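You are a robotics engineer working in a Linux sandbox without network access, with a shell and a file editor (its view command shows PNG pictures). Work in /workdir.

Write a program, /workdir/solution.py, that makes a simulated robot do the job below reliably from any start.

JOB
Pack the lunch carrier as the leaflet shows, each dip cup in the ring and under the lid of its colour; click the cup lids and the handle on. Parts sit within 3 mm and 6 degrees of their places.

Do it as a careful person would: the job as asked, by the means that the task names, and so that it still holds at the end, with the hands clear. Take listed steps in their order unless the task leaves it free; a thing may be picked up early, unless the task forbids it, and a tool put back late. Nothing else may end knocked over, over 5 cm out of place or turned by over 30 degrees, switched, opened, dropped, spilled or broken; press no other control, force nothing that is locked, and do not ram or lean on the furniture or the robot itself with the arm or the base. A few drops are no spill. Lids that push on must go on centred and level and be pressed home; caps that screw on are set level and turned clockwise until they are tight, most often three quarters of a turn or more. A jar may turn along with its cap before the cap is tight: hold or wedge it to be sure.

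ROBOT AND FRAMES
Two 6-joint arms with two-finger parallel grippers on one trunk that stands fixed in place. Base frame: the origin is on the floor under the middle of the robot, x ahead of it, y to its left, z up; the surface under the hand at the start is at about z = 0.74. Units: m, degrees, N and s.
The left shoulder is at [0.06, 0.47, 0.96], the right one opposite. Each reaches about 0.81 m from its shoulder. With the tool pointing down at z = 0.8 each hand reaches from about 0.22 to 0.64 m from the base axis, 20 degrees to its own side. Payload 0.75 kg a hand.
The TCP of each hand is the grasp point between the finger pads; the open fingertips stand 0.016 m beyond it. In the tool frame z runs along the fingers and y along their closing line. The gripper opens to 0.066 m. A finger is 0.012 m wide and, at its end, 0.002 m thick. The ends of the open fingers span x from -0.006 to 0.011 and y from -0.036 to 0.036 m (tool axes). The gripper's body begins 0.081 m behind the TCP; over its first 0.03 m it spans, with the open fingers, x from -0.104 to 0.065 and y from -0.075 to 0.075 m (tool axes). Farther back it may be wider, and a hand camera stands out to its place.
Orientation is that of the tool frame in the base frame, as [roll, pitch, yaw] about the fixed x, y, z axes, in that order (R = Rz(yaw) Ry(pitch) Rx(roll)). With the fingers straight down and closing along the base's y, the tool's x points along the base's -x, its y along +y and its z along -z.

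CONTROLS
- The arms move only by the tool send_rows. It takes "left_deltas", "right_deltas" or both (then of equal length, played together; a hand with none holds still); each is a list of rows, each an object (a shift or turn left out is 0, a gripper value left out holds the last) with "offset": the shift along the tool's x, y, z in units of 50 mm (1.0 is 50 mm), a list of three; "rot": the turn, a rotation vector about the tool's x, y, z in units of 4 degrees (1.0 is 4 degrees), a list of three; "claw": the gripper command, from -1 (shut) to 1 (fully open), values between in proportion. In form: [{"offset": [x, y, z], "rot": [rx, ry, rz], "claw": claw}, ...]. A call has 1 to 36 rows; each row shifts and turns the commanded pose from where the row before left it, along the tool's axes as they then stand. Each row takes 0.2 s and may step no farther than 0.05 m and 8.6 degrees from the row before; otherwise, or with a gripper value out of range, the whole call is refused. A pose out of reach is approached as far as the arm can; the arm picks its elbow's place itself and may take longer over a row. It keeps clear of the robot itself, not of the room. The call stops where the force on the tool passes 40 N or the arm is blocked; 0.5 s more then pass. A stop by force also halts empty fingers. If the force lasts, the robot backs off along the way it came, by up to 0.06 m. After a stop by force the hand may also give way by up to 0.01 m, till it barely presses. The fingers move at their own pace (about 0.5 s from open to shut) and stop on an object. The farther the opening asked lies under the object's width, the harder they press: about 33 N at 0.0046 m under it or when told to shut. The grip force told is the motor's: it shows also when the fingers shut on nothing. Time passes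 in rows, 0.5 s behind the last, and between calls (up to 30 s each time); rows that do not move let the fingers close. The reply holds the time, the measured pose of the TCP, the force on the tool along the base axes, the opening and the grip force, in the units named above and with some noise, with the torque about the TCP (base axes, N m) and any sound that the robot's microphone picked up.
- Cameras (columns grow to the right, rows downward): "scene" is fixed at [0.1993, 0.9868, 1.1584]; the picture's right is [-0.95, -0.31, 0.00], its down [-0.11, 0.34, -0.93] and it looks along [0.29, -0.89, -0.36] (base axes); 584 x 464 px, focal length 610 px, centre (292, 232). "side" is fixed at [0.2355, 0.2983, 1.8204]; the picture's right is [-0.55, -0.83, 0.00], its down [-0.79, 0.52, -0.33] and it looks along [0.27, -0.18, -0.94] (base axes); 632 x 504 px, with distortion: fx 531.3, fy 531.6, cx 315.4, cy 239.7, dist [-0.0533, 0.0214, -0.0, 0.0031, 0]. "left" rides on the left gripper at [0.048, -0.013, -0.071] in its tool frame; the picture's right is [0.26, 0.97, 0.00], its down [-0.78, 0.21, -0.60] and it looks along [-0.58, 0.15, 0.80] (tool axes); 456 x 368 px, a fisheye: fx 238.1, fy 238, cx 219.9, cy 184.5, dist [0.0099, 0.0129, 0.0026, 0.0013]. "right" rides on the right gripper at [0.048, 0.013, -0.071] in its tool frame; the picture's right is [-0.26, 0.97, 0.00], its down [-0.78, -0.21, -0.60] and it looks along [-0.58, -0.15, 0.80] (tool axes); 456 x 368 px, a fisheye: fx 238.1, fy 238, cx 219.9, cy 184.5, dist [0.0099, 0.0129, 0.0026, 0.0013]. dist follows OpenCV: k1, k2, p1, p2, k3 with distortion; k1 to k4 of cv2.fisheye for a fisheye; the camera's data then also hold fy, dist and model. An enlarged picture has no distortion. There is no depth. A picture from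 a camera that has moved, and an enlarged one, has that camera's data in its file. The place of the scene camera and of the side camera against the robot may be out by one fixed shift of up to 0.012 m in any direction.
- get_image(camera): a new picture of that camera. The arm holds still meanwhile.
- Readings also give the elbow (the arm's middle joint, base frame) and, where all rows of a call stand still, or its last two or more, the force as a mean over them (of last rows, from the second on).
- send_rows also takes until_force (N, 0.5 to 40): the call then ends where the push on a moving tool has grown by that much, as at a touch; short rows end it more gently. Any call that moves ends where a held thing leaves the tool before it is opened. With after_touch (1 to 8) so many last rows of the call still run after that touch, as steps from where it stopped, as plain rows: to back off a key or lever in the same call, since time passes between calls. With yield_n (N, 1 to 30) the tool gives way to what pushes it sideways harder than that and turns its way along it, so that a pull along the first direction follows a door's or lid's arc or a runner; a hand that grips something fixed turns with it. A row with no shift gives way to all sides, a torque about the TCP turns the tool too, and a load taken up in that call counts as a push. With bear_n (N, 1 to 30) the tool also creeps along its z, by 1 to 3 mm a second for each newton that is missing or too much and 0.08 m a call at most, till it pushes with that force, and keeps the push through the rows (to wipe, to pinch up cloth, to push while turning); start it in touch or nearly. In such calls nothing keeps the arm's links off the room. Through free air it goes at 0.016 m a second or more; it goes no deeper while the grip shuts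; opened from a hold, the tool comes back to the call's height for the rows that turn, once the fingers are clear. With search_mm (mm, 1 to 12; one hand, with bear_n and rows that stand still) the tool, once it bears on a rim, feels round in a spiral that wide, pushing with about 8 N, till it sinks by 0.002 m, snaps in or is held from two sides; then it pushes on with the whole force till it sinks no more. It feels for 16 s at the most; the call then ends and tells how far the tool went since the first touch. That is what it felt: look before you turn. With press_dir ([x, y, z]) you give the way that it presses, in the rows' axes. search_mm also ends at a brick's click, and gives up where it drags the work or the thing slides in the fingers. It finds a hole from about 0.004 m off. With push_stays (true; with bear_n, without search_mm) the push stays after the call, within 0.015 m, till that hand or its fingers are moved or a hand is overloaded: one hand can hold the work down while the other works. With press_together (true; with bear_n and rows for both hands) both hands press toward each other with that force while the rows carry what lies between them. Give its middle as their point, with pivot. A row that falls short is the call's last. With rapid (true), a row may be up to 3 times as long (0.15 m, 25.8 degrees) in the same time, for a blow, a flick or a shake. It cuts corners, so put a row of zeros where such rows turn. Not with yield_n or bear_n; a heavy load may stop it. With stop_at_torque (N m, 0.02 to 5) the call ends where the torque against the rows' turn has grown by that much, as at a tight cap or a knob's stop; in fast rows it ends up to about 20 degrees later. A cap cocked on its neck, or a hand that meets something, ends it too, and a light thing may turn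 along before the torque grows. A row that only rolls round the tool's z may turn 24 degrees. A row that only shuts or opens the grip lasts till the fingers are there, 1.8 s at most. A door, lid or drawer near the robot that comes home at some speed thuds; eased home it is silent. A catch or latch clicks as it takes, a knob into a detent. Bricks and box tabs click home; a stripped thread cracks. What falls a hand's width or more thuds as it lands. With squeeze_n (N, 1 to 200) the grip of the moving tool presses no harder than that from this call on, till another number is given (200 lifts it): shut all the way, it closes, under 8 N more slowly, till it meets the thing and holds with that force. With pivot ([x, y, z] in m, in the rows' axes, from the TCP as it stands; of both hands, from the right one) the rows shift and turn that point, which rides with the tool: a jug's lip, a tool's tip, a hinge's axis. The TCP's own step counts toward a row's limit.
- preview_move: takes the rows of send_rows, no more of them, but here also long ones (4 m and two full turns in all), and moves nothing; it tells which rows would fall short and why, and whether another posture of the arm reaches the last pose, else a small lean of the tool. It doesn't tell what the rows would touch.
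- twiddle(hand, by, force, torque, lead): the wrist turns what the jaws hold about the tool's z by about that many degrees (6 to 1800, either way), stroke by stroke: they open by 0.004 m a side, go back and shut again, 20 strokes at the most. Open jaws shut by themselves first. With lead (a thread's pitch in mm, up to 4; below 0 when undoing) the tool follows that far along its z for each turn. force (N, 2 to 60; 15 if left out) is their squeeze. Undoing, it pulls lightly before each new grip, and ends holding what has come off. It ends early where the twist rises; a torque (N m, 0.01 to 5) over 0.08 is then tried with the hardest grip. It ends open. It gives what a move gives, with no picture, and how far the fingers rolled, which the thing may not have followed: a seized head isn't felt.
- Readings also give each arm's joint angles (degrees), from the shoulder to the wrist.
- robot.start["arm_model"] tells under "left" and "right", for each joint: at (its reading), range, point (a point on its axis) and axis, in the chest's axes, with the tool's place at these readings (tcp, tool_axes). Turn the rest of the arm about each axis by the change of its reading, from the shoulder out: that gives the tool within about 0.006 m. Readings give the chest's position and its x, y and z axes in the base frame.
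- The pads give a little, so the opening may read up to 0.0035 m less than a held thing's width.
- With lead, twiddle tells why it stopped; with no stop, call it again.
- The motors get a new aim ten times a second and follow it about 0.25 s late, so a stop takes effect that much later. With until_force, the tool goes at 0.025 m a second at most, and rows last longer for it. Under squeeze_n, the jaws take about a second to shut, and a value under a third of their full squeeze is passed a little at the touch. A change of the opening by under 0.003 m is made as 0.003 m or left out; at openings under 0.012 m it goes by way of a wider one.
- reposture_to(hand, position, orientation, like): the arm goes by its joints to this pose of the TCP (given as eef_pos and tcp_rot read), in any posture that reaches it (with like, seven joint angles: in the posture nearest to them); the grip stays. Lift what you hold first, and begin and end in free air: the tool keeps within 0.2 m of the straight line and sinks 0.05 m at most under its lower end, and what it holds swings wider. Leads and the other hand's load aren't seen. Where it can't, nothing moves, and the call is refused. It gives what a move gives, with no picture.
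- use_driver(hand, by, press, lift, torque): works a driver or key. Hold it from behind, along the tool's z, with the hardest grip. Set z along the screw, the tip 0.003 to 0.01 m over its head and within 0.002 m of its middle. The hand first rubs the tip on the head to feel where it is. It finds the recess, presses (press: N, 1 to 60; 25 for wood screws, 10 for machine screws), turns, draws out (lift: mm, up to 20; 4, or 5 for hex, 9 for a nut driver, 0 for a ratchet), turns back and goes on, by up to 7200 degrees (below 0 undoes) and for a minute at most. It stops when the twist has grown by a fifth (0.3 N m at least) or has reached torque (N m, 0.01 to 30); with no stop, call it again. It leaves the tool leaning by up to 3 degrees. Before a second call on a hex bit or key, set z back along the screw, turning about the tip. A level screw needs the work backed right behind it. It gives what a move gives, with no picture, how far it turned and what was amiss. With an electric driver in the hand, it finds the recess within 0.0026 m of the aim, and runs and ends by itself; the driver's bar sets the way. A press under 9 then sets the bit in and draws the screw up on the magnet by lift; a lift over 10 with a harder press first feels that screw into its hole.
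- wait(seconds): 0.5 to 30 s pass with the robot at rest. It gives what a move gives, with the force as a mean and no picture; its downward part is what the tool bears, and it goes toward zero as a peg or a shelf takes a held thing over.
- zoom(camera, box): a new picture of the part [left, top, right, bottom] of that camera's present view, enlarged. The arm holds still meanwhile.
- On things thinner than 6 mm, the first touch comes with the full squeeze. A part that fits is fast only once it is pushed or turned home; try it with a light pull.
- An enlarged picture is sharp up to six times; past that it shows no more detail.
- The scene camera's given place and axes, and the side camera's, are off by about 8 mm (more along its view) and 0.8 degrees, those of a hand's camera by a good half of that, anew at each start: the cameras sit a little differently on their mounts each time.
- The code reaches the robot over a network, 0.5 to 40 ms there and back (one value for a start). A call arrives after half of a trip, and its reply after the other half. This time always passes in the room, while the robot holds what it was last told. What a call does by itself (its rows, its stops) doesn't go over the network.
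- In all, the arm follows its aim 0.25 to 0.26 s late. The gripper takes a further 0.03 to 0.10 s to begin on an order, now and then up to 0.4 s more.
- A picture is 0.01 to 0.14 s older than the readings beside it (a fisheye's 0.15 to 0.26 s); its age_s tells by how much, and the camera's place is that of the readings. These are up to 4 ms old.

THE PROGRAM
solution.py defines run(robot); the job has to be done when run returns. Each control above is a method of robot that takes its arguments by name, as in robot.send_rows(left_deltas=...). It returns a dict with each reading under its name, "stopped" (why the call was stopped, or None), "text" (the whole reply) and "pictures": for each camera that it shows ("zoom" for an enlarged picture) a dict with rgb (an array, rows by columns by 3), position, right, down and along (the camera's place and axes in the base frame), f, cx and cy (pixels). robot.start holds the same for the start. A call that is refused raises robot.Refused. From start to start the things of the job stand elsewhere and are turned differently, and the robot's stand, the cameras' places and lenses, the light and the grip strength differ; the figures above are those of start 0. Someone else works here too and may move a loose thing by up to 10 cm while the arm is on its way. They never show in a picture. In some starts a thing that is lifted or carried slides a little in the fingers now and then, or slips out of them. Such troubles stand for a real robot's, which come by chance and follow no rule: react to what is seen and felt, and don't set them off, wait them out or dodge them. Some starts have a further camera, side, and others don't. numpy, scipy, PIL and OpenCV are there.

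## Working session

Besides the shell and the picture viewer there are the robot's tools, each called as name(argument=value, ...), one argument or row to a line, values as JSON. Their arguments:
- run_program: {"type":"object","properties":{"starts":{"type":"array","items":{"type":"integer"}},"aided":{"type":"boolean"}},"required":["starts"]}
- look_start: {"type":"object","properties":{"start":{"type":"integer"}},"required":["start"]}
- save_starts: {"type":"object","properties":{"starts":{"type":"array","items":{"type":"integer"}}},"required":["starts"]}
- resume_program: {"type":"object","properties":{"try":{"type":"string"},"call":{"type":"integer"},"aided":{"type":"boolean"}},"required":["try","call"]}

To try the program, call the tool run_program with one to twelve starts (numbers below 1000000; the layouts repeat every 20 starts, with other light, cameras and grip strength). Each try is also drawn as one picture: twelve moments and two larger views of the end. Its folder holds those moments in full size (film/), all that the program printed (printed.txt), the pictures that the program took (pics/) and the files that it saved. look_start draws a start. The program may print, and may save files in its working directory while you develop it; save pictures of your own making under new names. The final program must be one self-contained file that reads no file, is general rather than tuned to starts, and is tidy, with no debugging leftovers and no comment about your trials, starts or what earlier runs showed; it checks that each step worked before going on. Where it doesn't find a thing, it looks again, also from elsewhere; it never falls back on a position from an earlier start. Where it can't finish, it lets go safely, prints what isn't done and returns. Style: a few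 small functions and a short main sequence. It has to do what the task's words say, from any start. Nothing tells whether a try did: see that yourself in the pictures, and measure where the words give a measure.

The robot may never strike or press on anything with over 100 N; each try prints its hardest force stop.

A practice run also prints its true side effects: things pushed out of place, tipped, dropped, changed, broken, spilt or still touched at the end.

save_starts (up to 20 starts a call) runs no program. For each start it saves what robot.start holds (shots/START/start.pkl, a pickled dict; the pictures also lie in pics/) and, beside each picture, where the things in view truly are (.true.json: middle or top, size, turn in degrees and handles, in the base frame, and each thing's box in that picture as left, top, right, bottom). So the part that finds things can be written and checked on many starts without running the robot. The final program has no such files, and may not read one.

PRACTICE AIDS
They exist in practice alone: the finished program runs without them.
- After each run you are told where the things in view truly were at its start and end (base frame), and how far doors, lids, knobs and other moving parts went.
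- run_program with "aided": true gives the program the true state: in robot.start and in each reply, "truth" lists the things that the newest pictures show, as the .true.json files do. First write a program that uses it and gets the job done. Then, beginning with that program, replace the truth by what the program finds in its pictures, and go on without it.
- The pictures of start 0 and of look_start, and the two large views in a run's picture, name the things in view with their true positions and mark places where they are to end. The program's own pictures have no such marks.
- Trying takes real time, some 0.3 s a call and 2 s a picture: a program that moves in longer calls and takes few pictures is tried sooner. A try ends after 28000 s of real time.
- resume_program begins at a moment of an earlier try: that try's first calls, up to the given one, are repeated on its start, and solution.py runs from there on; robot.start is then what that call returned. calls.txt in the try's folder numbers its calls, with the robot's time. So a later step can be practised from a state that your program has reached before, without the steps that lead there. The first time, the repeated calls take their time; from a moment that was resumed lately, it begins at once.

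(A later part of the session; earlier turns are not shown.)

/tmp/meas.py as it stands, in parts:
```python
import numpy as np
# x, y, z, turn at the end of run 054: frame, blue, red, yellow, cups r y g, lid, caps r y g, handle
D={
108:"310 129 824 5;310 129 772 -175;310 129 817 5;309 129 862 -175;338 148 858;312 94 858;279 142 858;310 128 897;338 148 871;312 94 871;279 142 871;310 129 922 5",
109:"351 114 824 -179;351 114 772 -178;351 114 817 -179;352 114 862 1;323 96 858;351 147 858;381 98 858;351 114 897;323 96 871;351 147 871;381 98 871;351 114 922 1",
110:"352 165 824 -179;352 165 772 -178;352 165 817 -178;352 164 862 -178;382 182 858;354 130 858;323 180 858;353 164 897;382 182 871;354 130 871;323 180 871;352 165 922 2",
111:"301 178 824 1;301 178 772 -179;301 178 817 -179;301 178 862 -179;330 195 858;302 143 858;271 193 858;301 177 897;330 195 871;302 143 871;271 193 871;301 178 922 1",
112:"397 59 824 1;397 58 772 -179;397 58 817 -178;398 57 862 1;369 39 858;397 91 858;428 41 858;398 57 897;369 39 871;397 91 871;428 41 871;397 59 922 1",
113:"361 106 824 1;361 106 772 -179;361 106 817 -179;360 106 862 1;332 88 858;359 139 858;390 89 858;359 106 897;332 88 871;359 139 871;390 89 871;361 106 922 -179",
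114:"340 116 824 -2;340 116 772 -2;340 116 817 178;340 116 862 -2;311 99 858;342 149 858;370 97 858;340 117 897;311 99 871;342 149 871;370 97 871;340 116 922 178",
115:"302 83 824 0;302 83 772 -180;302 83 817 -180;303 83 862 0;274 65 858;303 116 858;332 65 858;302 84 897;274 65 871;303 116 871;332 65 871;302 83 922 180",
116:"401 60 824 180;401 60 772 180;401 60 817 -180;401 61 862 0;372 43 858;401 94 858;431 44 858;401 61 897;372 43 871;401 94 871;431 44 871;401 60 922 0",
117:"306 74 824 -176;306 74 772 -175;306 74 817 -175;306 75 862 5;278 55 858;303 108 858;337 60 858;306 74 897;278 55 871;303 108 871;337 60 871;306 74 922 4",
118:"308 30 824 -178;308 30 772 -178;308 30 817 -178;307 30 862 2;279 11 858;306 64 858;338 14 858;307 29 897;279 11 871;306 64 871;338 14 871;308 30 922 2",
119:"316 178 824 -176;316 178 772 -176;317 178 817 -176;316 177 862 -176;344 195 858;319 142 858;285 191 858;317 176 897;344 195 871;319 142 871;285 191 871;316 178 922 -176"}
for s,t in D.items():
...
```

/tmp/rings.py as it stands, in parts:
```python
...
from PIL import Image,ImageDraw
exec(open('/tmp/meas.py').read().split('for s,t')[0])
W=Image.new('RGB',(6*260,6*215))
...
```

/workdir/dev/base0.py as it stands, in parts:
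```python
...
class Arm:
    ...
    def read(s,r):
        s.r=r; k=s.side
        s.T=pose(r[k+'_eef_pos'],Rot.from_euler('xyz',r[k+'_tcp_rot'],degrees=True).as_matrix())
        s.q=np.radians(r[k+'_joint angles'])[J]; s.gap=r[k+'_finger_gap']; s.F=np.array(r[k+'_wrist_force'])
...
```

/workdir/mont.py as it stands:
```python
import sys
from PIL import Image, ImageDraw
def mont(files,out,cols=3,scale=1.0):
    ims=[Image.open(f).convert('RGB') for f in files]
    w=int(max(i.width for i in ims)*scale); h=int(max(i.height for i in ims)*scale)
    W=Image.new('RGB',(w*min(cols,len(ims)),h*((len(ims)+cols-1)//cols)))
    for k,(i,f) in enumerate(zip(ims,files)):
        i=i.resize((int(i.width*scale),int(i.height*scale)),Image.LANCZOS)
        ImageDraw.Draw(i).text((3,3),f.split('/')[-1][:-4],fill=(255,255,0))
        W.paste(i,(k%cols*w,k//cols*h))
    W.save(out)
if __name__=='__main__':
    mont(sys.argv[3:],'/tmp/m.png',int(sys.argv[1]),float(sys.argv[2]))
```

run_program(
  starts=[120,121,122,123,124,125,126,127,128,129,132,134],
  aided=false,
)

```text
start 120: the program ran to its end; ended at 952 s after 598 calls; force stops 0; side effects: none; picture: runs/055_start120/film.png
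truly, at the start (base frame, m): carrier frame middle [0.491, 0.145, 0.824], turned -114.0 degrees; blue rice tin middle [0.45, 0.48, 0.769], turned -90.0 degrees; red adobo tin middle [0.61, 0.48, 0.769], turned -90.0 degrees; yellow dip tin middle [0.433, -0.064, 0.769], turned 90.0 degrees; red dip cup middle [0.631, 0.297, 0.757], turned 140.0 degrees; yellow dip cup middle [0.386, 0.337, 0.757], turned 89.0 degrees; green dip cup middle [0.558, 0.357, 0.757], turned 140.0 degrees; carrier lid middle [0.595, -0.09, 0.759], turned 1.0 degrees; red cup lid middle [0.453, 0.353, 0.749], turned 71.0 degrees; yellow cup lid middle [0.6, -0.322, 0.745], turned 6.0 degrees; green cup lid middle [0.673, -0.237, 0.749], turned -16.0 degrees; carrier handle middle [0.475, -0.24, 0.775], turned 0.0 degrees; carrier lid tray middle [0.53, -0.14, 0.748], turned -90.0 degrees
truly, at the end (base frame, m): carrier frame middle [0.404, 0.126, 0.824], turned 3.0 degrees; blue rice tin middle [0.404, 0.126, 0.772], turned -177.0 degrees; red adobo tin middle [0.405, 0.126, 0.817], turned -177.0 degrees; yellow dip tin middle [0.404, 0.125, 0.862], turned -176.0 degrees; red dip cup middle [0.433, 0.144, 0.858], turned -127.0 degrees; yellow dip cup middle [0.407, 0.091, 0.858], turned -18.0 degrees; green dip cup middle [0.375, 0.14, 0.858], turned -87.0 degrees; carrier lid middle [0.403, 0.125, 0.897], turned 50.0 degrees; red cup lid middle [0.433, 0.144, 0.871], turned 30.0 degrees; yellow cup lid middle [0.407, 0.091, 0.871], turned 6.0 degrees; green cup lid middle [0.375, 0.14, 0.871], turned -116.0 degrees; carrier handle middle [0.404, 0.126, 0.922], turned 3.0 degrees; rice and adobo tray middle [0.53, 0.429, 0.746], turned -90.0 degrees
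The carrier is packed.

start 121: the program ran to its end; ended at 1024 s after 652 calls; force stops 0; side effects: none; picture: runs/055_start121/film.png
truly, at the start (base frame, m): carrier frame middle [0.486, 0.112, 0.824], turned -5.0 degrees; blue rice tin middle [0.35, 0.43, 0.769], turned -90.0 degrees; red adobo tin middle [0.51, 0.43, 0.769], turned -90.0 degrees; yellow dip tin middle [0.333, -0.108, 0.769], turned -84.0 degrees; red dip cup middle [0.572, 0.309, 0.757], turned 117.0 degrees; yellow dip cup middle [0.322, 0.306, 0.757], turned -108.0 degrees; green dip cup middle [0.465, 0.285, 0.757], turned -90.0 degrees; carrier lid middle [0.508, -0.125, 0.759], turned 83.0 degrees; red cup lid middle [0.397, 0.285, 0.749], turned -90.0 degrees; yellow cup lid middle [0.426, -0.373, 0.745], turned -71.0 degrees; green cup lid middle [0.543, -0.248, 0.749], turned -170.0 degrees; carrier handle middle [0.339, -0.294, 0.755], turned 118.0 degrees; carrier lid tray middle [0.43, -0.19, 0.748], turned -90.0 degrees; rice and adobo tray middle [0.43, 0.38, 0.746], turned -90.0 degrees; lunch carrier leaflet middle [0.722, 0.11, 0.873], turned -92.0 degrees
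truly, at the end (base frame, m): carrier frame middle [0.3, 0.073, 0.824], turned 3.0 degrees; blue rice tin middle [0.3, 0.073, 0.772], turned -177.0 degrees; red adobo tin middle [0.3, 0.073, 0.817], turned -177.0 degrees; yellow dip tin middle [0.3, 0.074, 0.862], turned 3.0 degrees; red dip cup middle [0.272, 0.055, 0.858], turned -28.0 degrees; yellow dip cup middle [0.3, 0.108, 0.858], turned -16.0 degrees; green dip cup middle [0.331, 0.058, 0.858], turned -106.0 degrees; carrier lid middle [0.3, 0.075, 0.898], turned 102.0 degrees; red cup lid middle [0.272, 0.055, 0.871], turned -118.0 degrees; yellow cup lid middle [0.3, 0.108, 0.871], turned 49.0 degrees; green cup lid middle [0.331, 0.058, 0.871], turned 165.0 degrees; carrier handle middle [0.3, 0.073, 0.922], turned -177.0 degrees; rice and adobo tray middle [0.43, 0.38, 0.746], turned -90.0 degrees; carrier lid tray middle [0.431, -0.19, 0.748], turned -90.0 degrees
Trouble: the yellow cap has moved.
The carrier is packed.

start 122: the program ran to its end; ended at 968 s after 619 calls; force stops 0; side effects: none; picture: runs/055_start122/film.png
truly, at the start (base frame, m): carrier frame middle [0.455, 0.142, 0.824], turned -116.0 degrees; blue rice tin middle [0.427, 0.517, 0.769], turned 166.0 degrees; red adobo tin middle [0.61, 0.48, 0.769], turned -90.0 degrees; yellow dip tin middle [0.45, -0.095, 0.769], turned -90.0 degrees; red dip cup middle [0.725, 0.448, 0.754], turned 37.0 degrees; yellow dip cup middle [0.396, 0.341, 0.757], turned -180.0 degrees; green dip cup middle [0.565, 0.335, 0.757], turned -90.0 degrees; carrier lid middle [0.61, -0.09, 0.759], turned -90.0 degrees; red cup lid middle [0.496, 0.319, 0.749], turned -111.0 degrees; yellow cup lid middle [0.595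, -0.238, 0.749], turned -90.0 degrees; green cup lid middle [0.65, -0.26, 0.749], turned 98.0 degrees; carrier handle middle [0.475, -0.24, 0.775], turned 0.0 degrees; carrier lid tray middle [0.53, -0.14, 0.748], turned -90.0 degrees; rice and adobo tray middle [0.53, 0.43, 0.746], turned -90.0 degrees
truly, at the end (base frame, m): carrier frame middle [0.406, 0.131, 0.824], turned 180.0 degrees; blue rice tin middle [0.406, 0.13, 0.772], turned 0.0 degrees; red adobo tin middle [0.406, 0.13, 0.817], turned -180.0 degrees; yellow dip tin middle [0.407, 0.131, 0.862], turned 0.0 degrees; red dip cup middle [0.377, 0.113, 0.858], turned -125.0 degrees; yellow dip cup middle [0.407, 0.164, 0.858], turned -68.0 degrees; green dip cup middle [0.437, 0.113, 0.858], turned -116.0 degrees; carrier lid middle [0.406, 0.131, 0.897], turned -46.0 degrees; red cup lid middle [0.377, 0.113, 0.871], turned -136.0 degrees; yellow cup lid middle [0.407, 0.164, 0.871], turned -60.0 degrees; green cup lid middle [0.437, 0.113, 0.871], turned 137.0 degrees; carrier handle middle [0.406, 0.131, 0.922], turned 0.0 degrees; rice and adobo tray middle [0.529, 0.43, 0.746], turned -90.0 degrees
Trouble: the yellow tin has moved.
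The carrier is packed.

start 123: the program ran to its end; ended at 971 s after 619 calls; force stops 0; side effects: none; picture: runs/055_start123/film.png
truly, at the start (base frame, m): carrier frame middle [0.397, 0.097, 0.824], turned -55.0 degrees; blue rice tin middle [0.35, 0.43, 0.769], turned -90.0 degrees; red adobo tin middle [0.51, 0.43, 0.769], turned -90.0 degrees; yellow dip tin middle [0.335, -0.166, 0.769], turned 87.0 degrees; red dip cup middle [0.56, 0.29, 0.757], turned 3.0 degrees; yellow dip cup middle [0.287, 0.267, 0.757], turned -143.0 degrees; green dip cup middle [0.465, 0.285, 0.757], turned -90.0 degrees; carrier lid middle [0.52, -0.106, 0.759], turned -83.0 degrees; red cup lid middle [0.397, 0.285, 0.749], turned -90.0 degrees; yellow cup lid middle [0.435, -0.377, 0.745], turned -77.0 degrees; green cup lid middle [0.568, -0.298, 0.749], turned -79.0 degrees; carrier handle middle [0.375, -0.29, 0.775], turned 0.0 degrees; carrier lid tray middle [0.43, -0.19, 0.748], turned -90.0 degrees; rice and adobo tray middle [0.43, 0.38, 0.746], turned -90.0 degrees; lunch carrier leaflet middle [0.716, 0.064, 0.873], turned -89.0 degrees
truly, at the end (base frame, m): carrier frame middle [0.306, 0.078, 0.824], turned 3.0 degrees; blue rice tin middle [0.306, 0.078, 0.772], turned -177.0 degrees; red adobo tin middle [0.306, 0.078, 0.817], turned -177.0 degrees; yellow dip tin middle [0.305, 0.078, 0.862], turned -177.0 degrees; red dip cup middle [0.333, 0.096, 0.858], turned 40.0 degrees; yellow dip cup middle [0.308, 0.043, 0.858], turned 146.0 degrees; green dip cup middle [0.275, 0.092, 0.858], turned 81.0 degrees; carrier lid middle [0.304, 0.077, 0.898], turned -64.0 degrees; red cup lid middle [0.333, 0.096, 0.871], turned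 51.0 degrees; yellow cup lid middle [0.308, 0.043, 0.871], turned 139.0 degrees; green cup lid middle [0.275, 0.092, 0.871], turned 16.0 degrees; carrier handle middle [0.306, 0.078, 0.922], turned 3.0 degrees; rice and adobo tray middle [0.428, 0.381, 0.746], turned -90.0 degrees; carrier lid tray middle [0.43, -0.19, 0.748], turned -90.0 degrees
The carrier is packed.

start 124: the program ran to its end; ended at 1042 s after 661 calls; force stops 0; side effects: none; picture: runs/055_start124/film.png
truly, at the start (base frame, m): carrier frame middle [0.405, 0.12, 0.824], turned -7.0 degrees; blue rice tin middle [0.396, 0.466, 0.769], turned -2.0 degrees; red adobo tin middle [0.56, 0.43, 0.769], turned -90.0 degrees; yellow dip tin middle [0.421, -0.105, 0.769], turned 94.0 degrees; red dip cup middle [0.58, 0.285, 0.757], turned -90.0 degrees; yellow dip cup middle [0.425, 0.326, 0.757], turned -150.0 degrees; green dip cup middle [0.515, 0.285, 0.757], turned -90.0 degrees; carrier lid middle [0.574, -0.11, 0.759], turned 92.0 degrees; red cup lid middle [0.438, 0.254, 0.749], turned -91.0 degrees; yellow cup lid middle [0.519, -0.376, 0.745], turned -24.0 degrees; green cup lid middle [0.605, -0.265, 0.749], turned -90.0 degrees; carrier handle middle [0.384, -0.28, 0.775], turned 137.0 degrees; carrier lid tray middle [0.48, -0.19, 0.748], turned -90.0 degrees; rice and adobo tray middle [0.48, 0.38, 0.746], turned -90.0 degrees
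truly, at the end (base frame, m): carrier frame middle [0.354, 0.067, 0.824], turned 1.0 degrees; blue rice tin middle [0.355, 0.067, 0.772], turned 1.0 degrees; red adobo tin middle [0.355, 0.067, 0.817], turned -179.0 degrees; yellow dip tin middle [0.355, 0.067, 0.862], turned -179.0 degrees; red dip cup middle [0.384, 0.084, 0.858], turned -81.0 degrees; yellow dip cup middle [0.356, 0.032, 0.858], turned 98.0 degrees; green dip cup middle [0.325, 0.083, 0.858], turned 85.0 degrees; carrier lid middle [0.354, 0.068, 0.897], turned 122.0 degrees; red cup lid middle [0.384, 0.084, 0.871], turned -150.0 degrees; yellow cup lid middle [0.356, 0.032, 0.871], turned 166.0 degrees; green cup lid middle [0.325, 0.083, 0.871], turned 120.0 degrees; carrier handle middle [0.355, 0.067, 0.922], turned -179.0 degrees; rice and adobo tray middle [0.482, 0.379, 0.746], turned -89.0 degrees; carrier lid tray middle [0.48, -0.19, 0.748], turned -90.0 degrees
Trouble: the yellow cap has moved.
Trouble: the red cap does not sit well.
The carrier is packed.

start 125: the program ran to its end; ended at 929 s after 611 calls; force stops 0; side effects: none; picture: runs/055_start125/film.png
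truly, at the start (base frame, m): carrier frame middle [0.465, 0.112, 0.824], turned 12.0 degrees; blue rice tin middle [0.45, 0.43, 0.769], turned -90.0 degrees; red adobo tin middle [0.61, 0.43, 0.769], turned -90.0 degrees; yellow dip tin middle [0.427, -0.116, 0.769], turned 65.0 degrees; red dip cup middle [0.637, 0.26, 0.757], turned -109.0 degrees; yellow dip cup middle [0.427, 0.304, 0.757], turned 81.0 degrees; green dip cup middle [0.565, 0.285, 0.757], turned -90.0 degrees; carrier lid middle [0.61, -0.14, 0.759], turned -90.0 degrees; red cup lid middle [0.481, 0.263, 0.749], turned 95.0 degrees; yellow cup lid middle [0.595, -0.288, 0.749], turned -90.0 degrees; green cup lid middle [0.649, -0.292, 0.749], turned 93.0 degrees; carrier handle middle [0.475, -0.29, 0.775], turned 0.0 degrees; rice and adobo tray middle [0.53, 0.38, 0.746], turned -90.0 degrees; carrier lid tray middle [0.53, -0.19, 0.748], turned -90.0 degrees
truly, at the end (base frame, m): carrier frame middle [0.416, 0.091, 0.824], turned 1.0 degrees; blue rice tin middle [0.417, 0.09, 0.772], turned -179.0 degrees; red adobo tin middle [0.417, 0.09, 0.817], turned -179.0 degrees; yellow dip tin middle [0.417, 0.09, 0.862], turned 1.0 degrees; red dip cup middle [0.388, 0.073, 0.858], turned 155.0 degrees; yellow dip cup middle [0.417, 0.124, 0.858], turned -165.0 degrees; green dip cup middle [0.448, 0.073, 0.858], turned -109.0 degrees; carrier lid middle [0.417, 0.09, 0.897], turned -59.0 degrees; red cup lid middle [0.388, 0.073, 0.871], turned -115.0 degrees; yellow cup lid middle [0.417, 0.124, 0.871], turned -28.0 degrees; green cup lid middle [0.448, 0.073, 0.871], turned -103.0 degrees; carrier handle middle [0.416, 0.091, 0.922], turned 1.0 degrees; rice and adobo tray middle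 [0.531, 0.38, 0.746], turned -90.0 degrees; carrier lid tray middle [0.528, -0.192, 0.748], turned -89.0 degrees
The carrier is packed.

start 126: the program ran to its end; ended at 1037 s after 631 calls; force stops 0; side effects: none; picture: runs/055_start126/film.png
truly, at the start (base frame, m): carrier frame middle [0.48, 0.03, 0.824], turned -11.0 degrees; blue rice tin middle [0.35, 0.33, 0.769], turned -90.0 degrees; red adobo tin middle [0.51, 0.33, 0.769], turned -90.0 degrees; yellow dip tin middle [0.35, -0.245, 0.769], turned -90.0 degrees; red dip cup middle [0.555, 0.176, 0.757], turned 147.0 degrees; yellow dip cup middle [0.296, 0.192, 0.757], turned -29.0 degrees; green dip cup middle [0.457, 0.167, 0.757], turned 31.0 degrees; carrier lid middle [0.51, -0.24, 0.759], turned -90.0 degrees; red cup lid middle [0.397, 0.185, 0.749], turned -90.0 degrees; yellow cup lid middle [0.471, -0.344, 0.749], turned 76.0 degrees; green cup lid middle [0.555, -0.365, 0.749], turned -90.0 degrees; carrier handle middle [0.375, -0.39, 0.775], turned 0.0 degrees; carrier lid tray middle [0.43, -0.29, 0.748], turned -90.0 degrees; rice and adobo tray middle [0.43, 0.28, 0.746], turned -90.0 degrees; lunch carrier leaflet middle [0.719, 0.104, 0.873], turned -93.0 degrees
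truly, at the end (base frame, m): carrier frame middle [0.304, 0.004, 0.824], turned 4.0 degrees; blue rice tin middle [0.305, 0.003, 0.772], turned -176.0 degrees; red adobo tin middle [0.304, 0.003, 0.817], turned -175.0 degrees; yellow dip tin middle [0.304, 0.002, 0.862], turned 4.0 degrees; red dip cup middle [0.277, -0.017, 0.858], turned 10.0 degrees; yellow dip cup middle [0.302, 0.035, 0.858], turned 95.0 degrees; green dip cup middle [0.335, -0.013, 0.858], turned 30.0 degrees; carrier lid middle [0.305, 0.003, 0.897], turned -56.0 degrees; red cup lid middle [0.277, -0.017, 0.871], turned -101.0 degrees; yellow cup lid middle [0.302, 0.035, 0.871], turned 6.0 degrees; green cup lid middle [0.335, -0.013, 0.871], turned 34.0 degrees; carrier handle middle [0.304, 0.004, 0.922], turned 4.0 degrees; rice and adobo tray middle [0.43, 0.28, 0.746], turned -90.0 degrees; carrier lid tray middle [0.431, -0.29, 0.748], turned -90.0 degrees
Trouble: the green cap has moved.
The carrier is packed.

start 127: the program ran to its end; ended at 982 s after 618 calls; force stops 0; side effects: none; picture: runs/055_start127/film.png
truly, at the start (base frame, m): carrier frame middle [0.471, 0.096, 0.824], turned -12.0 degrees; blue rice tin middle [0.4, 0.43, 0.769], turned -90.0 degrees; red adobo tin middle [0.56, 0.43, 0.769], turned -90.0 degrees; yellow dip tin middle [0.4, -0.145, 0.769], turned -90.0 degrees; red dip cup middle [0.592, 0.303, 0.757], turned -17.0 degrees; yellow dip cup middle [0.368, 0.305, 0.757], turned -58.0 degrees; green dip cup middle [0.515, 0.285, 0.757], turned -90.0 degrees; carrier lid middle [0.56, -0.14, 0.759], turned -90.0 degrees; red cup lid middle [0.454, 0.265, 0.749], turned -78.0 degrees; yellow cup lid middle [0.545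, -0.243, 0.749], turned 176.0 degrees; green cup lid middle [0.605, -0.265, 0.749], turned -90.0 degrees; carrier handle middle [0.365, -0.289, 0.755], turned -6.0 degrees; carrier lid tray middle [0.48, -0.19, 0.748], turned -90.0 degrees; rice and adobo tray middle [0.48, 0.38, 0.746], turned -90.0 degrees
truly, at the end (base frame, m): carrier frame middle [0.357, 0.082, 0.824], turned 1.0 degrees; blue rice tin middle [0.358, 0.082, 0.772], turned -179.0 degrees; red adobo tin middle [0.358, 0.082, 0.817], turned -178.0 degrees; yellow dip tin middle [0.357, 0.081, 0.862], turned 1.0 degrees; red dip cup middle [0.329, 0.063, 0.858], turned -164.0 degrees; yellow dip cup middle [0.357, 0.114, 0.858], turned 52.0 degrees; green dip cup middle [0.388, 0.064, 0.858], turned -96.0 degrees; carrier lid middle [0.359, 0.081, 0.897], turned -59.0 degrees; red cup lid middle [0.329, 0.063, 0.871], turned -103.0 degrees; yellow cup lid middle [0.357, 0.114, 0.871], turned 132.0 degrees; green cup lid middle [0.388, 0.064, 0.871], turned -164.0 degrees; carrier handle middle [0.357, 0.082, 0.922], turned -179.0 degrees; rice and adobo tray middle [0.485, 0.378, 0.746], turned -89.0 degrees; carrier lid tray middle [0.484, -0.189, 0.748], turned -90.0 degrees
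The carrier is packed.

start 128: the program ran to its end; ended at 986 s after 653 calls; force stops 0; side effects: none; picture: runs/055_start128/film.png
truly, at the start (base frame, m): carrier frame middle [0.441, 0.147, 0.824], turned -108.0 degrees; blue rice tin middle [0.35, 0.48, 0.769], turned -90.0 degrees; red adobo tin middle [0.527, 0.44, 0.769], turned 1.0 degrees; yellow dip tin middle [0.35, -0.095, 0.769], turned -90.0 degrees; red dip cup middle [0.57, 0.303, 0.757], turned -5.0 degrees; yellow dip cup middle [0.285, 0.357, 0.757], turned -38.0 degrees; green dip cup middle [0.464, 0.313, 0.757], turned 39.0 degrees; carrier lid middle [0.51, -0.09, 0.759], turned -90.0 degrees; red cup lid middle [0.363, 0.358, 0.749], turned 91.0 degrees; yellow cup lid middle [0.497, -0.191, 0.749], turned 7.0 degrees; green cup lid middle [0.555, -0.215, 0.749], turned -90.0 degrees; carrier handle middle [0.375, -0.24, 0.775], turned 0.0 degrees; carrier lid tray middle [0.43, -0.14, 0.748], turned -90.0 degrees; rice and adobo tray middle [0.43, 0.43, 0.746], turned -90.0 degrees; lunch carrier leaflet middle [0.723, 0.044, 0.873], turned -94.0 degrees
truly, at the end (base frame, m): carrier frame middle [0.309, 0.131, 0.824], turned 6.0 degrees; blue rice tin middle [0.31, 0.131, 0.772], turned -174.0 degrees; red adobo tin middle [0.309, 0.131, 0.817], turned 6.0 degrees; yellow dip tin middle [0.308, 0.131, 0.862], turned -174.0 degrees; red dip cup middle [0.336, 0.151, 0.858], turned 54.0 degrees; yellow dip cup middle [0.312, 0.096, 0.858], turned -162.0 degrees; green dip cup middle [0.277, 0.144, 0.858], turned -169.0 degrees; carrier lid middle [0.309, 0.13, 0.897], turned -82.0 degrees; red cup lid middle [0.336, 0.151, 0.871], turned -114.0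 degrees; yellow cup lid middle [0.312, 0.096, 0.871], turned 108.0 degrees; green cup lid middle [0.277, 0.144, 0.871], turned 65.0 degrees; carrier handle middle [0.309, 0.131, 0.922], turned 6.0 degrees; rice and adobo tray middle [0.429, 0.43, 0.746], turned -90.0 degrees; carrier lid tray middle [0.429, -0.141, 0.748], turned -90.0 degrees
Trouble: the left arm stopped: stopped in row 4 (left hand): the held thing left the tool; the commanded pose is now the measured one.
The carrier is packed.

start 129: the program ran to its end; ended at 1045 s after 673 calls; force stops 0; side effects: none; picture: runs/055_start129/film.png
truly, at the start (base frame, m): carrier frame middle [0.495, 0.129, 0.824], turned -177.0 degrees; blue rice tin middle [0.4, 0.48, 0.769], turned -90.0 degrees; red adobo tin middle [0.56, 0.48, 0.769], turned -90.0 degrees; yellow dip tin middle [0.4, -0.095, 0.769], turned -90.0 degrees; red dip cup middle [0.556, 0.348, 0.757], turned 36.0 degrees; yellow dip cup middle [0.355, 0.32, 0.757], turned -162.0 degrees; green dip cup middle [0.481, 0.24, 0.754], turned 134.0 degrees; carrier lid middle [0.56, -0.09, 0.759], turned -90.0 degrees; red cup lid middle [0.447, 0.335, 0.749], turned -90.0 degrees; yellow cup lid middle [0.545, -0.238, 0.749], turned -90.0 degrees; green cup lid middle [0.605, -0.215, 0.749], turned -90.0 degrees; carrier handle middle [0.425, -0.24, 0.775], turned 0.0 degrees; carrier lid tray middle [0.48, -0.14, 0.748], turned -90.0 degrees; rice and adobo tray middle [0.48, 0.43, 0.746], turned -90.0 degrees; lunch carrier leaflet middle [0.763, 0.142, 0.873], turned -89.0 degrees
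truly, at the end (base frame, m): carrier frame middle [0.347, 0.111, 0.824], turned -178.0 degrees; blue rice tin middle [0.348, 0.111, 0.772], turned -178.0 degrees; red adobo tin middle [0.348, 0.111, 0.817], turned -178.0 degrees; yellow dip tin middle [0.348, 0.112, 0.862], turned 2.0 degrees; red dip cup middle [0.319, 0.093, 0.858], turned -114.0 degrees; yellow dip cup middle [0.348, 0.146, 0.858], turned -42.0 degrees; green dip cup middle [0.379, 0.095, 0.858], turned 144.0 degrees; carrier lid middle [0.349, 0.112, 0.898], turned -51.0 degrees; red cup lid middle [0.319, 0.093, 0.871], turned 47.0 degrees; yellow cup lid middle [0.348, 0.146, 0.871], turned 79.0 degrees; green cup lid middle [0.379, 0.095, 0.871], turned 134.0 degrees; carrier handle middle [0.347, 0.111, 0.922], turned 2.0 degrees; rice and adobo tray middle [0.479, 0.432, 0.746], turned -91.0 degrees; carrier lid tray middle [0.48, -0.14, 0.748], turned -90.0 degrees
Trouble: the fingers missed the green cap.
The carrier is packed.

start 132: the program ran to its end; ended at 955 s after 606 calls; force stops 0; side effects: none; picture: runs/055_start132/film.png
truly, at the start (base frame, m): carrier frame middle [0.576, 0.058, 0.824], turned -19.0 degrees; blue rice tin middle [0.45, 0.38, 0.769], turned -90.0 degrees; red adobo tin middle [0.61, 0.38, 0.769], turned -90.0 degrees; yellow dip tin middle [0.45, -0.195, 0.769], turned -90.0 degrees; red dip cup middle [0.649, 0.258, 0.757], turned 17.0 degrees; yellow dip cup middle [0.408, 0.212, 0.757], turned 56.0 degrees; green dip cup middle [0.565, 0.235, 0.757], turned -90.0 degrees; carrier lid middle [0.592, -0.217, 0.759], turned 0.0 degrees; red cup lid middle [0.509, 0.201, 0.749], turned -86.0 degrees; yellow cup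 lid middle [0.595, -0.338, 0.749], turned -90.0 degrees; green cup lid middle [0.655, -0.315, 0.749], turned -90.0 degrees; carrier handle middle [0.475, -0.34, 0.775], turned 0.0 degrees; carrier lid tray middle [0.53, -0.24, 0.748], turned -90.0 degrees; rice and adobo tray middle [0.53, 0.33, 0.746], turned -90.0 degrees
truly, at the end (base frame, m): carrier frame middle [0.389, 0.061, 0.824], turned 5.0 degrees; blue rice tin middle [0.389, 0.06, 0.772], turned -175.0 degrees; red adobo tin middle [0.39, 0.06, 0.817], turned -175.0 degrees; yellow dip tin middle [0.39, 0.059, 0.862], turned 5.0 degrees; red dip cup middle [0.362, 0.039, 0.858], turned -122.0 degrees; yellow dip cup middle [0.387, 0.093, 0.858], turned -58.0 degrees; green dip cup middle [0.421, 0.044, 0.858], turned -83.0 degrees; carrier lid middle [0.39, 0.059, 0.897], turned 64.0 degrees; red cup lid middle [0.362, 0.039, 0.871], turned -159.0 degrees; yellow cup lid middle [0.387, 0.093, 0.871], turned -173.0 degrees; green cup lid middle [0.421, 0.044, 0.871], turned -10.0 degrees; carrier handle middle [0.389, 0.061, 0.922], turned 4.0 degrees; rice and adobo tray middle [0.534, 0.329, 0.746], turned -89.0 degrees; carrier lid tray middle [0.53, -0.24, 0.748], turned -90.0 degrees
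The carrier is packed.

start 134: the program ran to its end; ended at 964 s after 621 calls; force stops 0; side effects: none; picture: runs/055_start134/film.png
truly, at the start (base frame, m): carrier frame middle [0.512, 0.129, 0.824], turned 17.0 degrees; blue rice tin middle [0.361, 0.509, 0.769], turned 69.0 degrees; red adobo tin middle [0.561, 0.469, 0.769], turned -179.0 degrees; yellow dip tin middle [0.4, -0.095, 0.769], turned -90.0 degrees; red dip cup middle [0.593, 0.365, 0.757], turned 12.0 degrees; yellow dip cup middle [0.332, 0.329, 0.757], turned -64.0 degrees; green dip cup middle [0.493, 0.34, 0.757], turned -90.0 degrees; carrier lid middle [0.56, -0.09, 0.759], turned -90.0 degrees; red cup lid middle [0.412, 0.365, 0.749], turned -82.0 degrees; yellow cup lid middle [0.563, -0.261, 0.749], turned 111.0 degrees; green cup lid middle [0.618, -0.231, 0.749], turned -168.0 degrees; carrier handle middle [0.403, -0.219, 0.753], turned -170.0 degrees; carrier lid tray middle [0.48, -0.14, 0.748], turned -90.0 degrees
truly, at the end (base frame, m): carrier frame middle [0.342, 0.115, 0.824], turned 2.0 degrees; blue rice tin middle [0.342, 0.115, 0.772], turned 2.0 degrees; red adobo tin middle [0.342, 0.115, 0.817], turned -178.0 degrees; yellow dip tin middle [0.342, 0.116, 0.862], turned 2.0 degrees; red dip cup middle [0.314, 0.097, 0.858], turned -152.0 degrees; yellow dip cup middle [0.342, 0.149, 0.858], turned 40.0 degrees; green dip cup middle [0.373, 0.099, 0.858], turned -131.0 degrees; carrier lid middle [0.342, 0.115, 0.897], turned -73.0 degrees; red cup lid middle [0.314, 0.097, 0.871], turned 54.0 degrees; yellow cup lid middle [0.342, 0.149, 0.871], turned -128.0 degrees; green cup lid middle [0.373, 0.099, 0.871], turned -77.0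 degrees; carrier handle middle [0.342, 0.115, 0.922], turned -178.0 degrees; rice and adobo tray middle [0.458, 0.436, 0.746], turned -90.0 degrees; carrier lid tray middle [0.481, -0.139, 0.748], turned -90.0 degrees
The carrier is packed.
```

```bash
cd /workdir; cmp solution.py dev/bak054/solution.py && echo same
python - <<'E'
src=open('/tmp/meas.py').read()
tail='for s,t'+src.split('for s,t')[1]
head='''import numpy as np
D={
120:"404 126 824 3;404 126 772 -177;405 126 817 -177;404 125 862 -176;433 144 858;407 91 858;375 140 858;403 125 897;433 144 871;407 91 871;375 140 871;404 126 922 3",
121:"300 73 824 3;300 73 772 -177;300 73 817 -177;300 74 862 3;272 55 858;300 108 858;331 58 858;300 75 898;272 55 871;300 108 871;331 58 871;300 73 922 -177",
122:"406 131 824 180;406 130 772 0;406 130 817 -180;407 131 862 0;377 113 858;407 164 858;437 113 858;406 131 897;377 113 871;407 164 871;437 113 871;406 131 922 0",
123:"306 78 824 3;306 78 772 -177;306 78 817 -177;305 78 862 -177;333 96 858;308 43 858;275 92 858;304 77 898;333 96 871;308 43 871;275 92 871;306 78 922 3",
124:"354 67 824 1;355 67 772 1;355 67 817 -179;355 67 862 -179;384 84 858;356 32 858;325 83 858;354 68 897;384 84 871;356 32 871;325 83 871;355 67 922 -179",
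125:"416 91 824 1;417 90 772 -179;417 90 817 -179;417 90 862 1;388 73 858;417 124 858;448 73 858;417 90 897;388 73 871;417 124 871;448 73 871;416 91 922 1",
126:"304 4 824 4;305 3 772 -176;304 3 817 -175;304 2 862 4;277 -17 858;302 35 858;335 -13 858;305 3 897;277 -17 871;302 35 871;335 -13 871;304 4 922 4",
127:"357 82 824 1;358 82 772 -179;358 82 817 -178;357 81 862 1;329 63 858;357 114 858;388 64 858;359 81 897;329 63 871;357 114 871;388 64 871;357 82 922 -179",
128:"309 131 824 6;310 131 772 -174;309 131 817 6;308 131 862 -174;336 151 858;312 96 858;277 144 858;309 130 897;336 151 871;312 96 871;277 144 871;309 131 922 6",
129:"347 111 824 -178;348 111 772 -178;348 111 817 -178;348 112 862 2;319 93 858;348 146 858;379 95 858;349 112 898;319 93 871;348 146 871;379 95 871;347 111 922 2",
132:"389 61 824 5;389 60 772 -175;390 60 817 -175;390 59 862 5;362 39 858;387 93 858;421 44 858;390 59 897;362 39 871;387 93 871;421 44 871;389 61 922 4",
134:"342 115 824 2;342 115 772 2;342 115 817 -178;342 116 862 2;314 97 858;342 149 858;373 99 858;342 115 897;314 97 871;342 149 871;373 99 871;342 115 922 -178"}
'''
open('/tmp/meas.py','w').write(head+tail)
r=open('/tmp/rings.py').read().replace('054','055'); open('/tmp/rings.py','w').write(r)
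E
python /tmp/meas.py; python /tmp/rings.py; python mont.py 4 0.62 $(for d in runs/055_start*; do ls $d/film/11_*; done); cp /tmp/m.png /tmp/ends055.png; sed -n 80,140p dev/z_dbg.py | cut -c1-260; tail -22 runs/053_start100/log.txt | cut -c1-220
```

```text
same
120 tins/frame 1.0 lid/frame 1.4 lid/tin 1.0 handle 0.0 cups/ring 1.3 caps/cups 0.0 turn 1 z True
121 tins/frame 1.0 lid/frame 2.0 lid/tin 1.0 handle 0.0 cups/ring 1.8 caps/cups 0.0 turn 0 z False
122 tins/frame 1.0 lid/frame 0.0 lid/tin 1.0 handle 0.0 cups/ring 1.4 caps/cups 0.0 turn 0 z True
123 tins/frame 1.0 lid/frame 2.2 lid/tin 1.4 handle 0.0 cups/ring 1.8 caps/cups 0.0 turn 0 z False
124 tins/frame 1.0 lid/frame 1.0 lid/tin 1.4 handle 1.0 cups/ring 1.4 caps/cups 0.0 turn 0 z True
125 tins/frame 1.4 lid/frame 1.4 lid/tin 0.0 handle 0.0 cups/ring 1.7 caps/cups 0.0 turn 0 z True
126 tins/frame 2.0 lid/frame 1.4 lid/tin 1.4 handle 0.0 cups/ring 1.0 caps/cups 0.0 turn 1 z True
127 tins/frame 1.0 lid/frame 2.2 lid/tin 2.0 handle 0.0 cups/ring 1.7 caps/cups 0.0 turn 1 z True
128 tins/frame 1.0 lid/frame 1.0 lid/tin 1.4 handle 0.0 cups/ring 1.6 caps/cups 0.0 turn 0 z True
129 tins/frame 1.4 lid/frame 2.2 lid/tin 1.0 handle 0.0 cups/ring 1.7 caps/cups 0.0 turn 0 z False
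132 tins/frame 2.2 lid/frame 2.2 lid/tin 0.0 handle 0.0 cups/ring 0.9 caps/cups 0.0 turn 1 z True
134 tins/frame 1.0 lid/frame 0.0 lid/tin 1.0 handle 0.0 cups/ring 1.7 caps/cups 0.0 turn 0 z True
def descend(arm,eye,goal,height,*a,**k):
    m=_st(arm,eye,goal,height,*a,**k); log(f'   MISS {arm.load} h {height*1e3:.0f}',m[:3,3]*1e3,angles(m)); return m
_cf=confirm
def confirm(bench,eye,name,goal,within):
    try: _cf(bench,eye,name,goal,within)
    finally:
        if name in bench.places: miss=inv(goal)@bench.places[name]; log('CONFIRM',name,miss[:3,3]*1e3,angles(miss),f'proud {proud(name,miss)*1e3:.1f}')
_h=hollow
def hollow(view,name,T):
    part=PARTS[name]
    rings=[apply(T,circle(part.radius-inward,part.height,60)[0]) for inward in np.arange(0.0022,0.007,0.0004)]
    r=_h(view,name,T); log('HOLLOW',name,r,np.percentile(np.ptp(view.sample(view.layers['dark'],view.project(rings)),axis=0),[50,80,95])*100,tru(name)); return r
def save(bench,k):
    pickle.dump(dict(ver=1,calls=Dbg.calls,places=bench.places,stack=bench.stack,homes=bench.homes,k=k,arms=[{a:v for a,v in arm.__dict__.items() if a not in('robot','wide','reply')}|{'pic':arm.wide.picture} for arm in bench.arms]),open(f'state{k}.pkl','wb'))
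def restore(robot,f):
    S=pickle.load(open(f,'rb')); bench=Bench.__new__(Bench); bench.places,bench.stack=S['places'],S['stack']; arms=[]; bench.homes=S.get('homes',{}); bench.upset=set(); 
    for d in S['arms']:
        a=Arm.__new__(Arm); a.__dict__.update(d); a.robot=robot; a.clicked=False; a.mount=None; a.friction=d.get('friction',np.array([0.15, 1.0, 0.45, 0.15, 0.2, 0.2])); a.wide=View(d['pic'],np.eye(4)); a.reply=robot.start; arms.append(a)
        if not S.get('ver'): a.command=None; a.sag,a.friction=np.array([[0, 1.25, -0.6, 0, 0.35, 0], [0.15, 0.95, 0.5, 0.15, 0.25, 0.2]])
    bench.left,bench.right=bench.arms=tuple(arms); bench.finders={n:bench.right if n in RIGHT_FIRST else bench.left for n in PARTS}; Dbg.calls=S['calls']; return bench,S['k']
_pr=print
def print(*a): _pr(*a); log('PRINT',*a, traceback.format_exc().splitlines()[-8:-1:3] if sys.exc_info()[0] else '')
def run(robot):
    robot=Rob(robot); bench,first=restore(robot,RESUME) if RESUME else (Bench(robot),0)
    try:
        for k,(step,*args) in enumerate([(Bench.survey,)]+[(s,n) for n,s in STEPS.items()]):
            if k<first: continue
            if k>=LAST: k-=1; break
            log(f'STEP {k}',step.__name__,args,f'cpu {time.process_time():.0f}'); save(bench,k)
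            if not attempt(bench,step,*args): print('NOT DONE',k,args); break
        save(bench,k+1)
        if LAST==99: attempt(bench,recover)
        if 'extra' in globals(): extra(bench)
        log('END')
    except Exception as e:
        log('ERROR',traceback.format_exc()); print('step',k,repr(e))
    pickle.dump(Dbg.wr,open('wr.pkl','wb')); pickle.dump(Dbg.moves,open('moves.pkl','wb')); pickle.dump(Dbg.fits,open('fits.pkl','wb'))
[594 907s]  move r park to [ 300. -380. 1050.] miss [-3.8  1.4  4.1] 1.5deg q [ 1. 86. 22.] F [9.5 4.4 4.1] gap 26.9
[595 908s]  grip l (0.066,) gap 65.6 force 0.1
[596 912s]  move l hover_over to [ 407.3  133.9 1079.7] miss [-0.7  0.7 -0.5] 0.3deg q [ -2. 107.  47.] F [-15.1  15.  -12.1] gap 65.6
[597 912s]   fit#162 examine<click_on handle q 0.59 [407.9 128.3 898.3] yaw -178.3 lean [1.6 0.4] moved [1.1 1.7 5.8] sd [0.1 0.1 0.4] | true [407. 123. 924.] yaw 2.0 tilt 0 foot [0.893, 0.954]
[598 914s]  grip l (0,) gap 0.0 force 25.7
[599 915s]  move l press to [407.8 125.6 995.5] miss [-0.3 -1.  -5.9] 0.5deg q [-1. 91. 45.] F [ 5.6 -4.9  4.6] gap 0.0
[600 916s]  move l press to [407.8 125.6 983.5] miss [ 0.1 -0.5 -0.9] 0.5deg q [-1. 90. 45.] F [10.9 -9.2  4.4] gap 0.0
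[601 917s]  move l press to [407.8 125.6 975.5] miss [ 0.3 -0.  -0.2] 0.4deg q [-1. 88. 45.] F [  9.6 -10.7   3.9] gap 0.0
[602 917s]    PRESS [ 0.5 -0.5 -4.6] [0.1 0.1 0.1] F [10.5 -9.9  4.5] | true [407. 123. 924.] yaw 2.0 tilt 0 foot [0.893, 0.954]
[603 918s]    PRESS [ 0.7 -0.5 -4.9] [-0.7 -0.5  0.1] F [ 11.1 -11.7  13.7] | true [407. 123. 923.] yaw 2.0 tilt 0 foot [0.893, 0.954]
[604 919s]    PRESS [ 0.9 -0.5 -5. ] [-1.1 -1.   0.1] F [ 9.5 -9.4 15. ] | true [407. 123. 923.] yaw 2.0 tilt 0 foot [0.893, 0.954]
[605 920s]    PRESS [ 1.4 -0.4 -5.5] [-1.6 -1.4  0.1] F [ 8.7 -9.2 18.7] | true [408. 123. 923.] yaw 2.0 tilt 0 foot [0.892, 0.954]
[606 920s]    SOUND heard 'snap'
[606 920s]    HEARD heard: snap
[606 920s]    PRESS [ 0.8  0.1 -6.1] [-1.8 -1.6  0.1] F [ 4.4 -5.2 22.4] | true [407. 123. 922.] yaw 1.0 tilt 0 foot [0.891, 0.953]
[607 922s]  move l press to [407.8 125.6 995.5] miss [-0.   1.   1.1] 0.4deg q [-1. 91. 45.] F [-12.9  12.3  -6.8] gap 0.0
[608 923s]  grip l (0.009,) gap 9.9 force 0.0
[609 925s]  move l let_go to [ 407.8  127.  1046.6] miss [-1.   0.8  1.7] 0.0deg q [ -1. 101.  45.] F [-14.8  14.6  -9.3] gap 9.9
[610 929s]  move l park to [ 300.  380. 1050.] miss [-1.5  0.2  1.4] 0.4deg q [ -0.  89. -19.] F [ 9.3 -3.9  4.6] gap 9.9
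[611 930s]    ANCHOR
[612 930s]    ANCHOR
[612 930s] END
```

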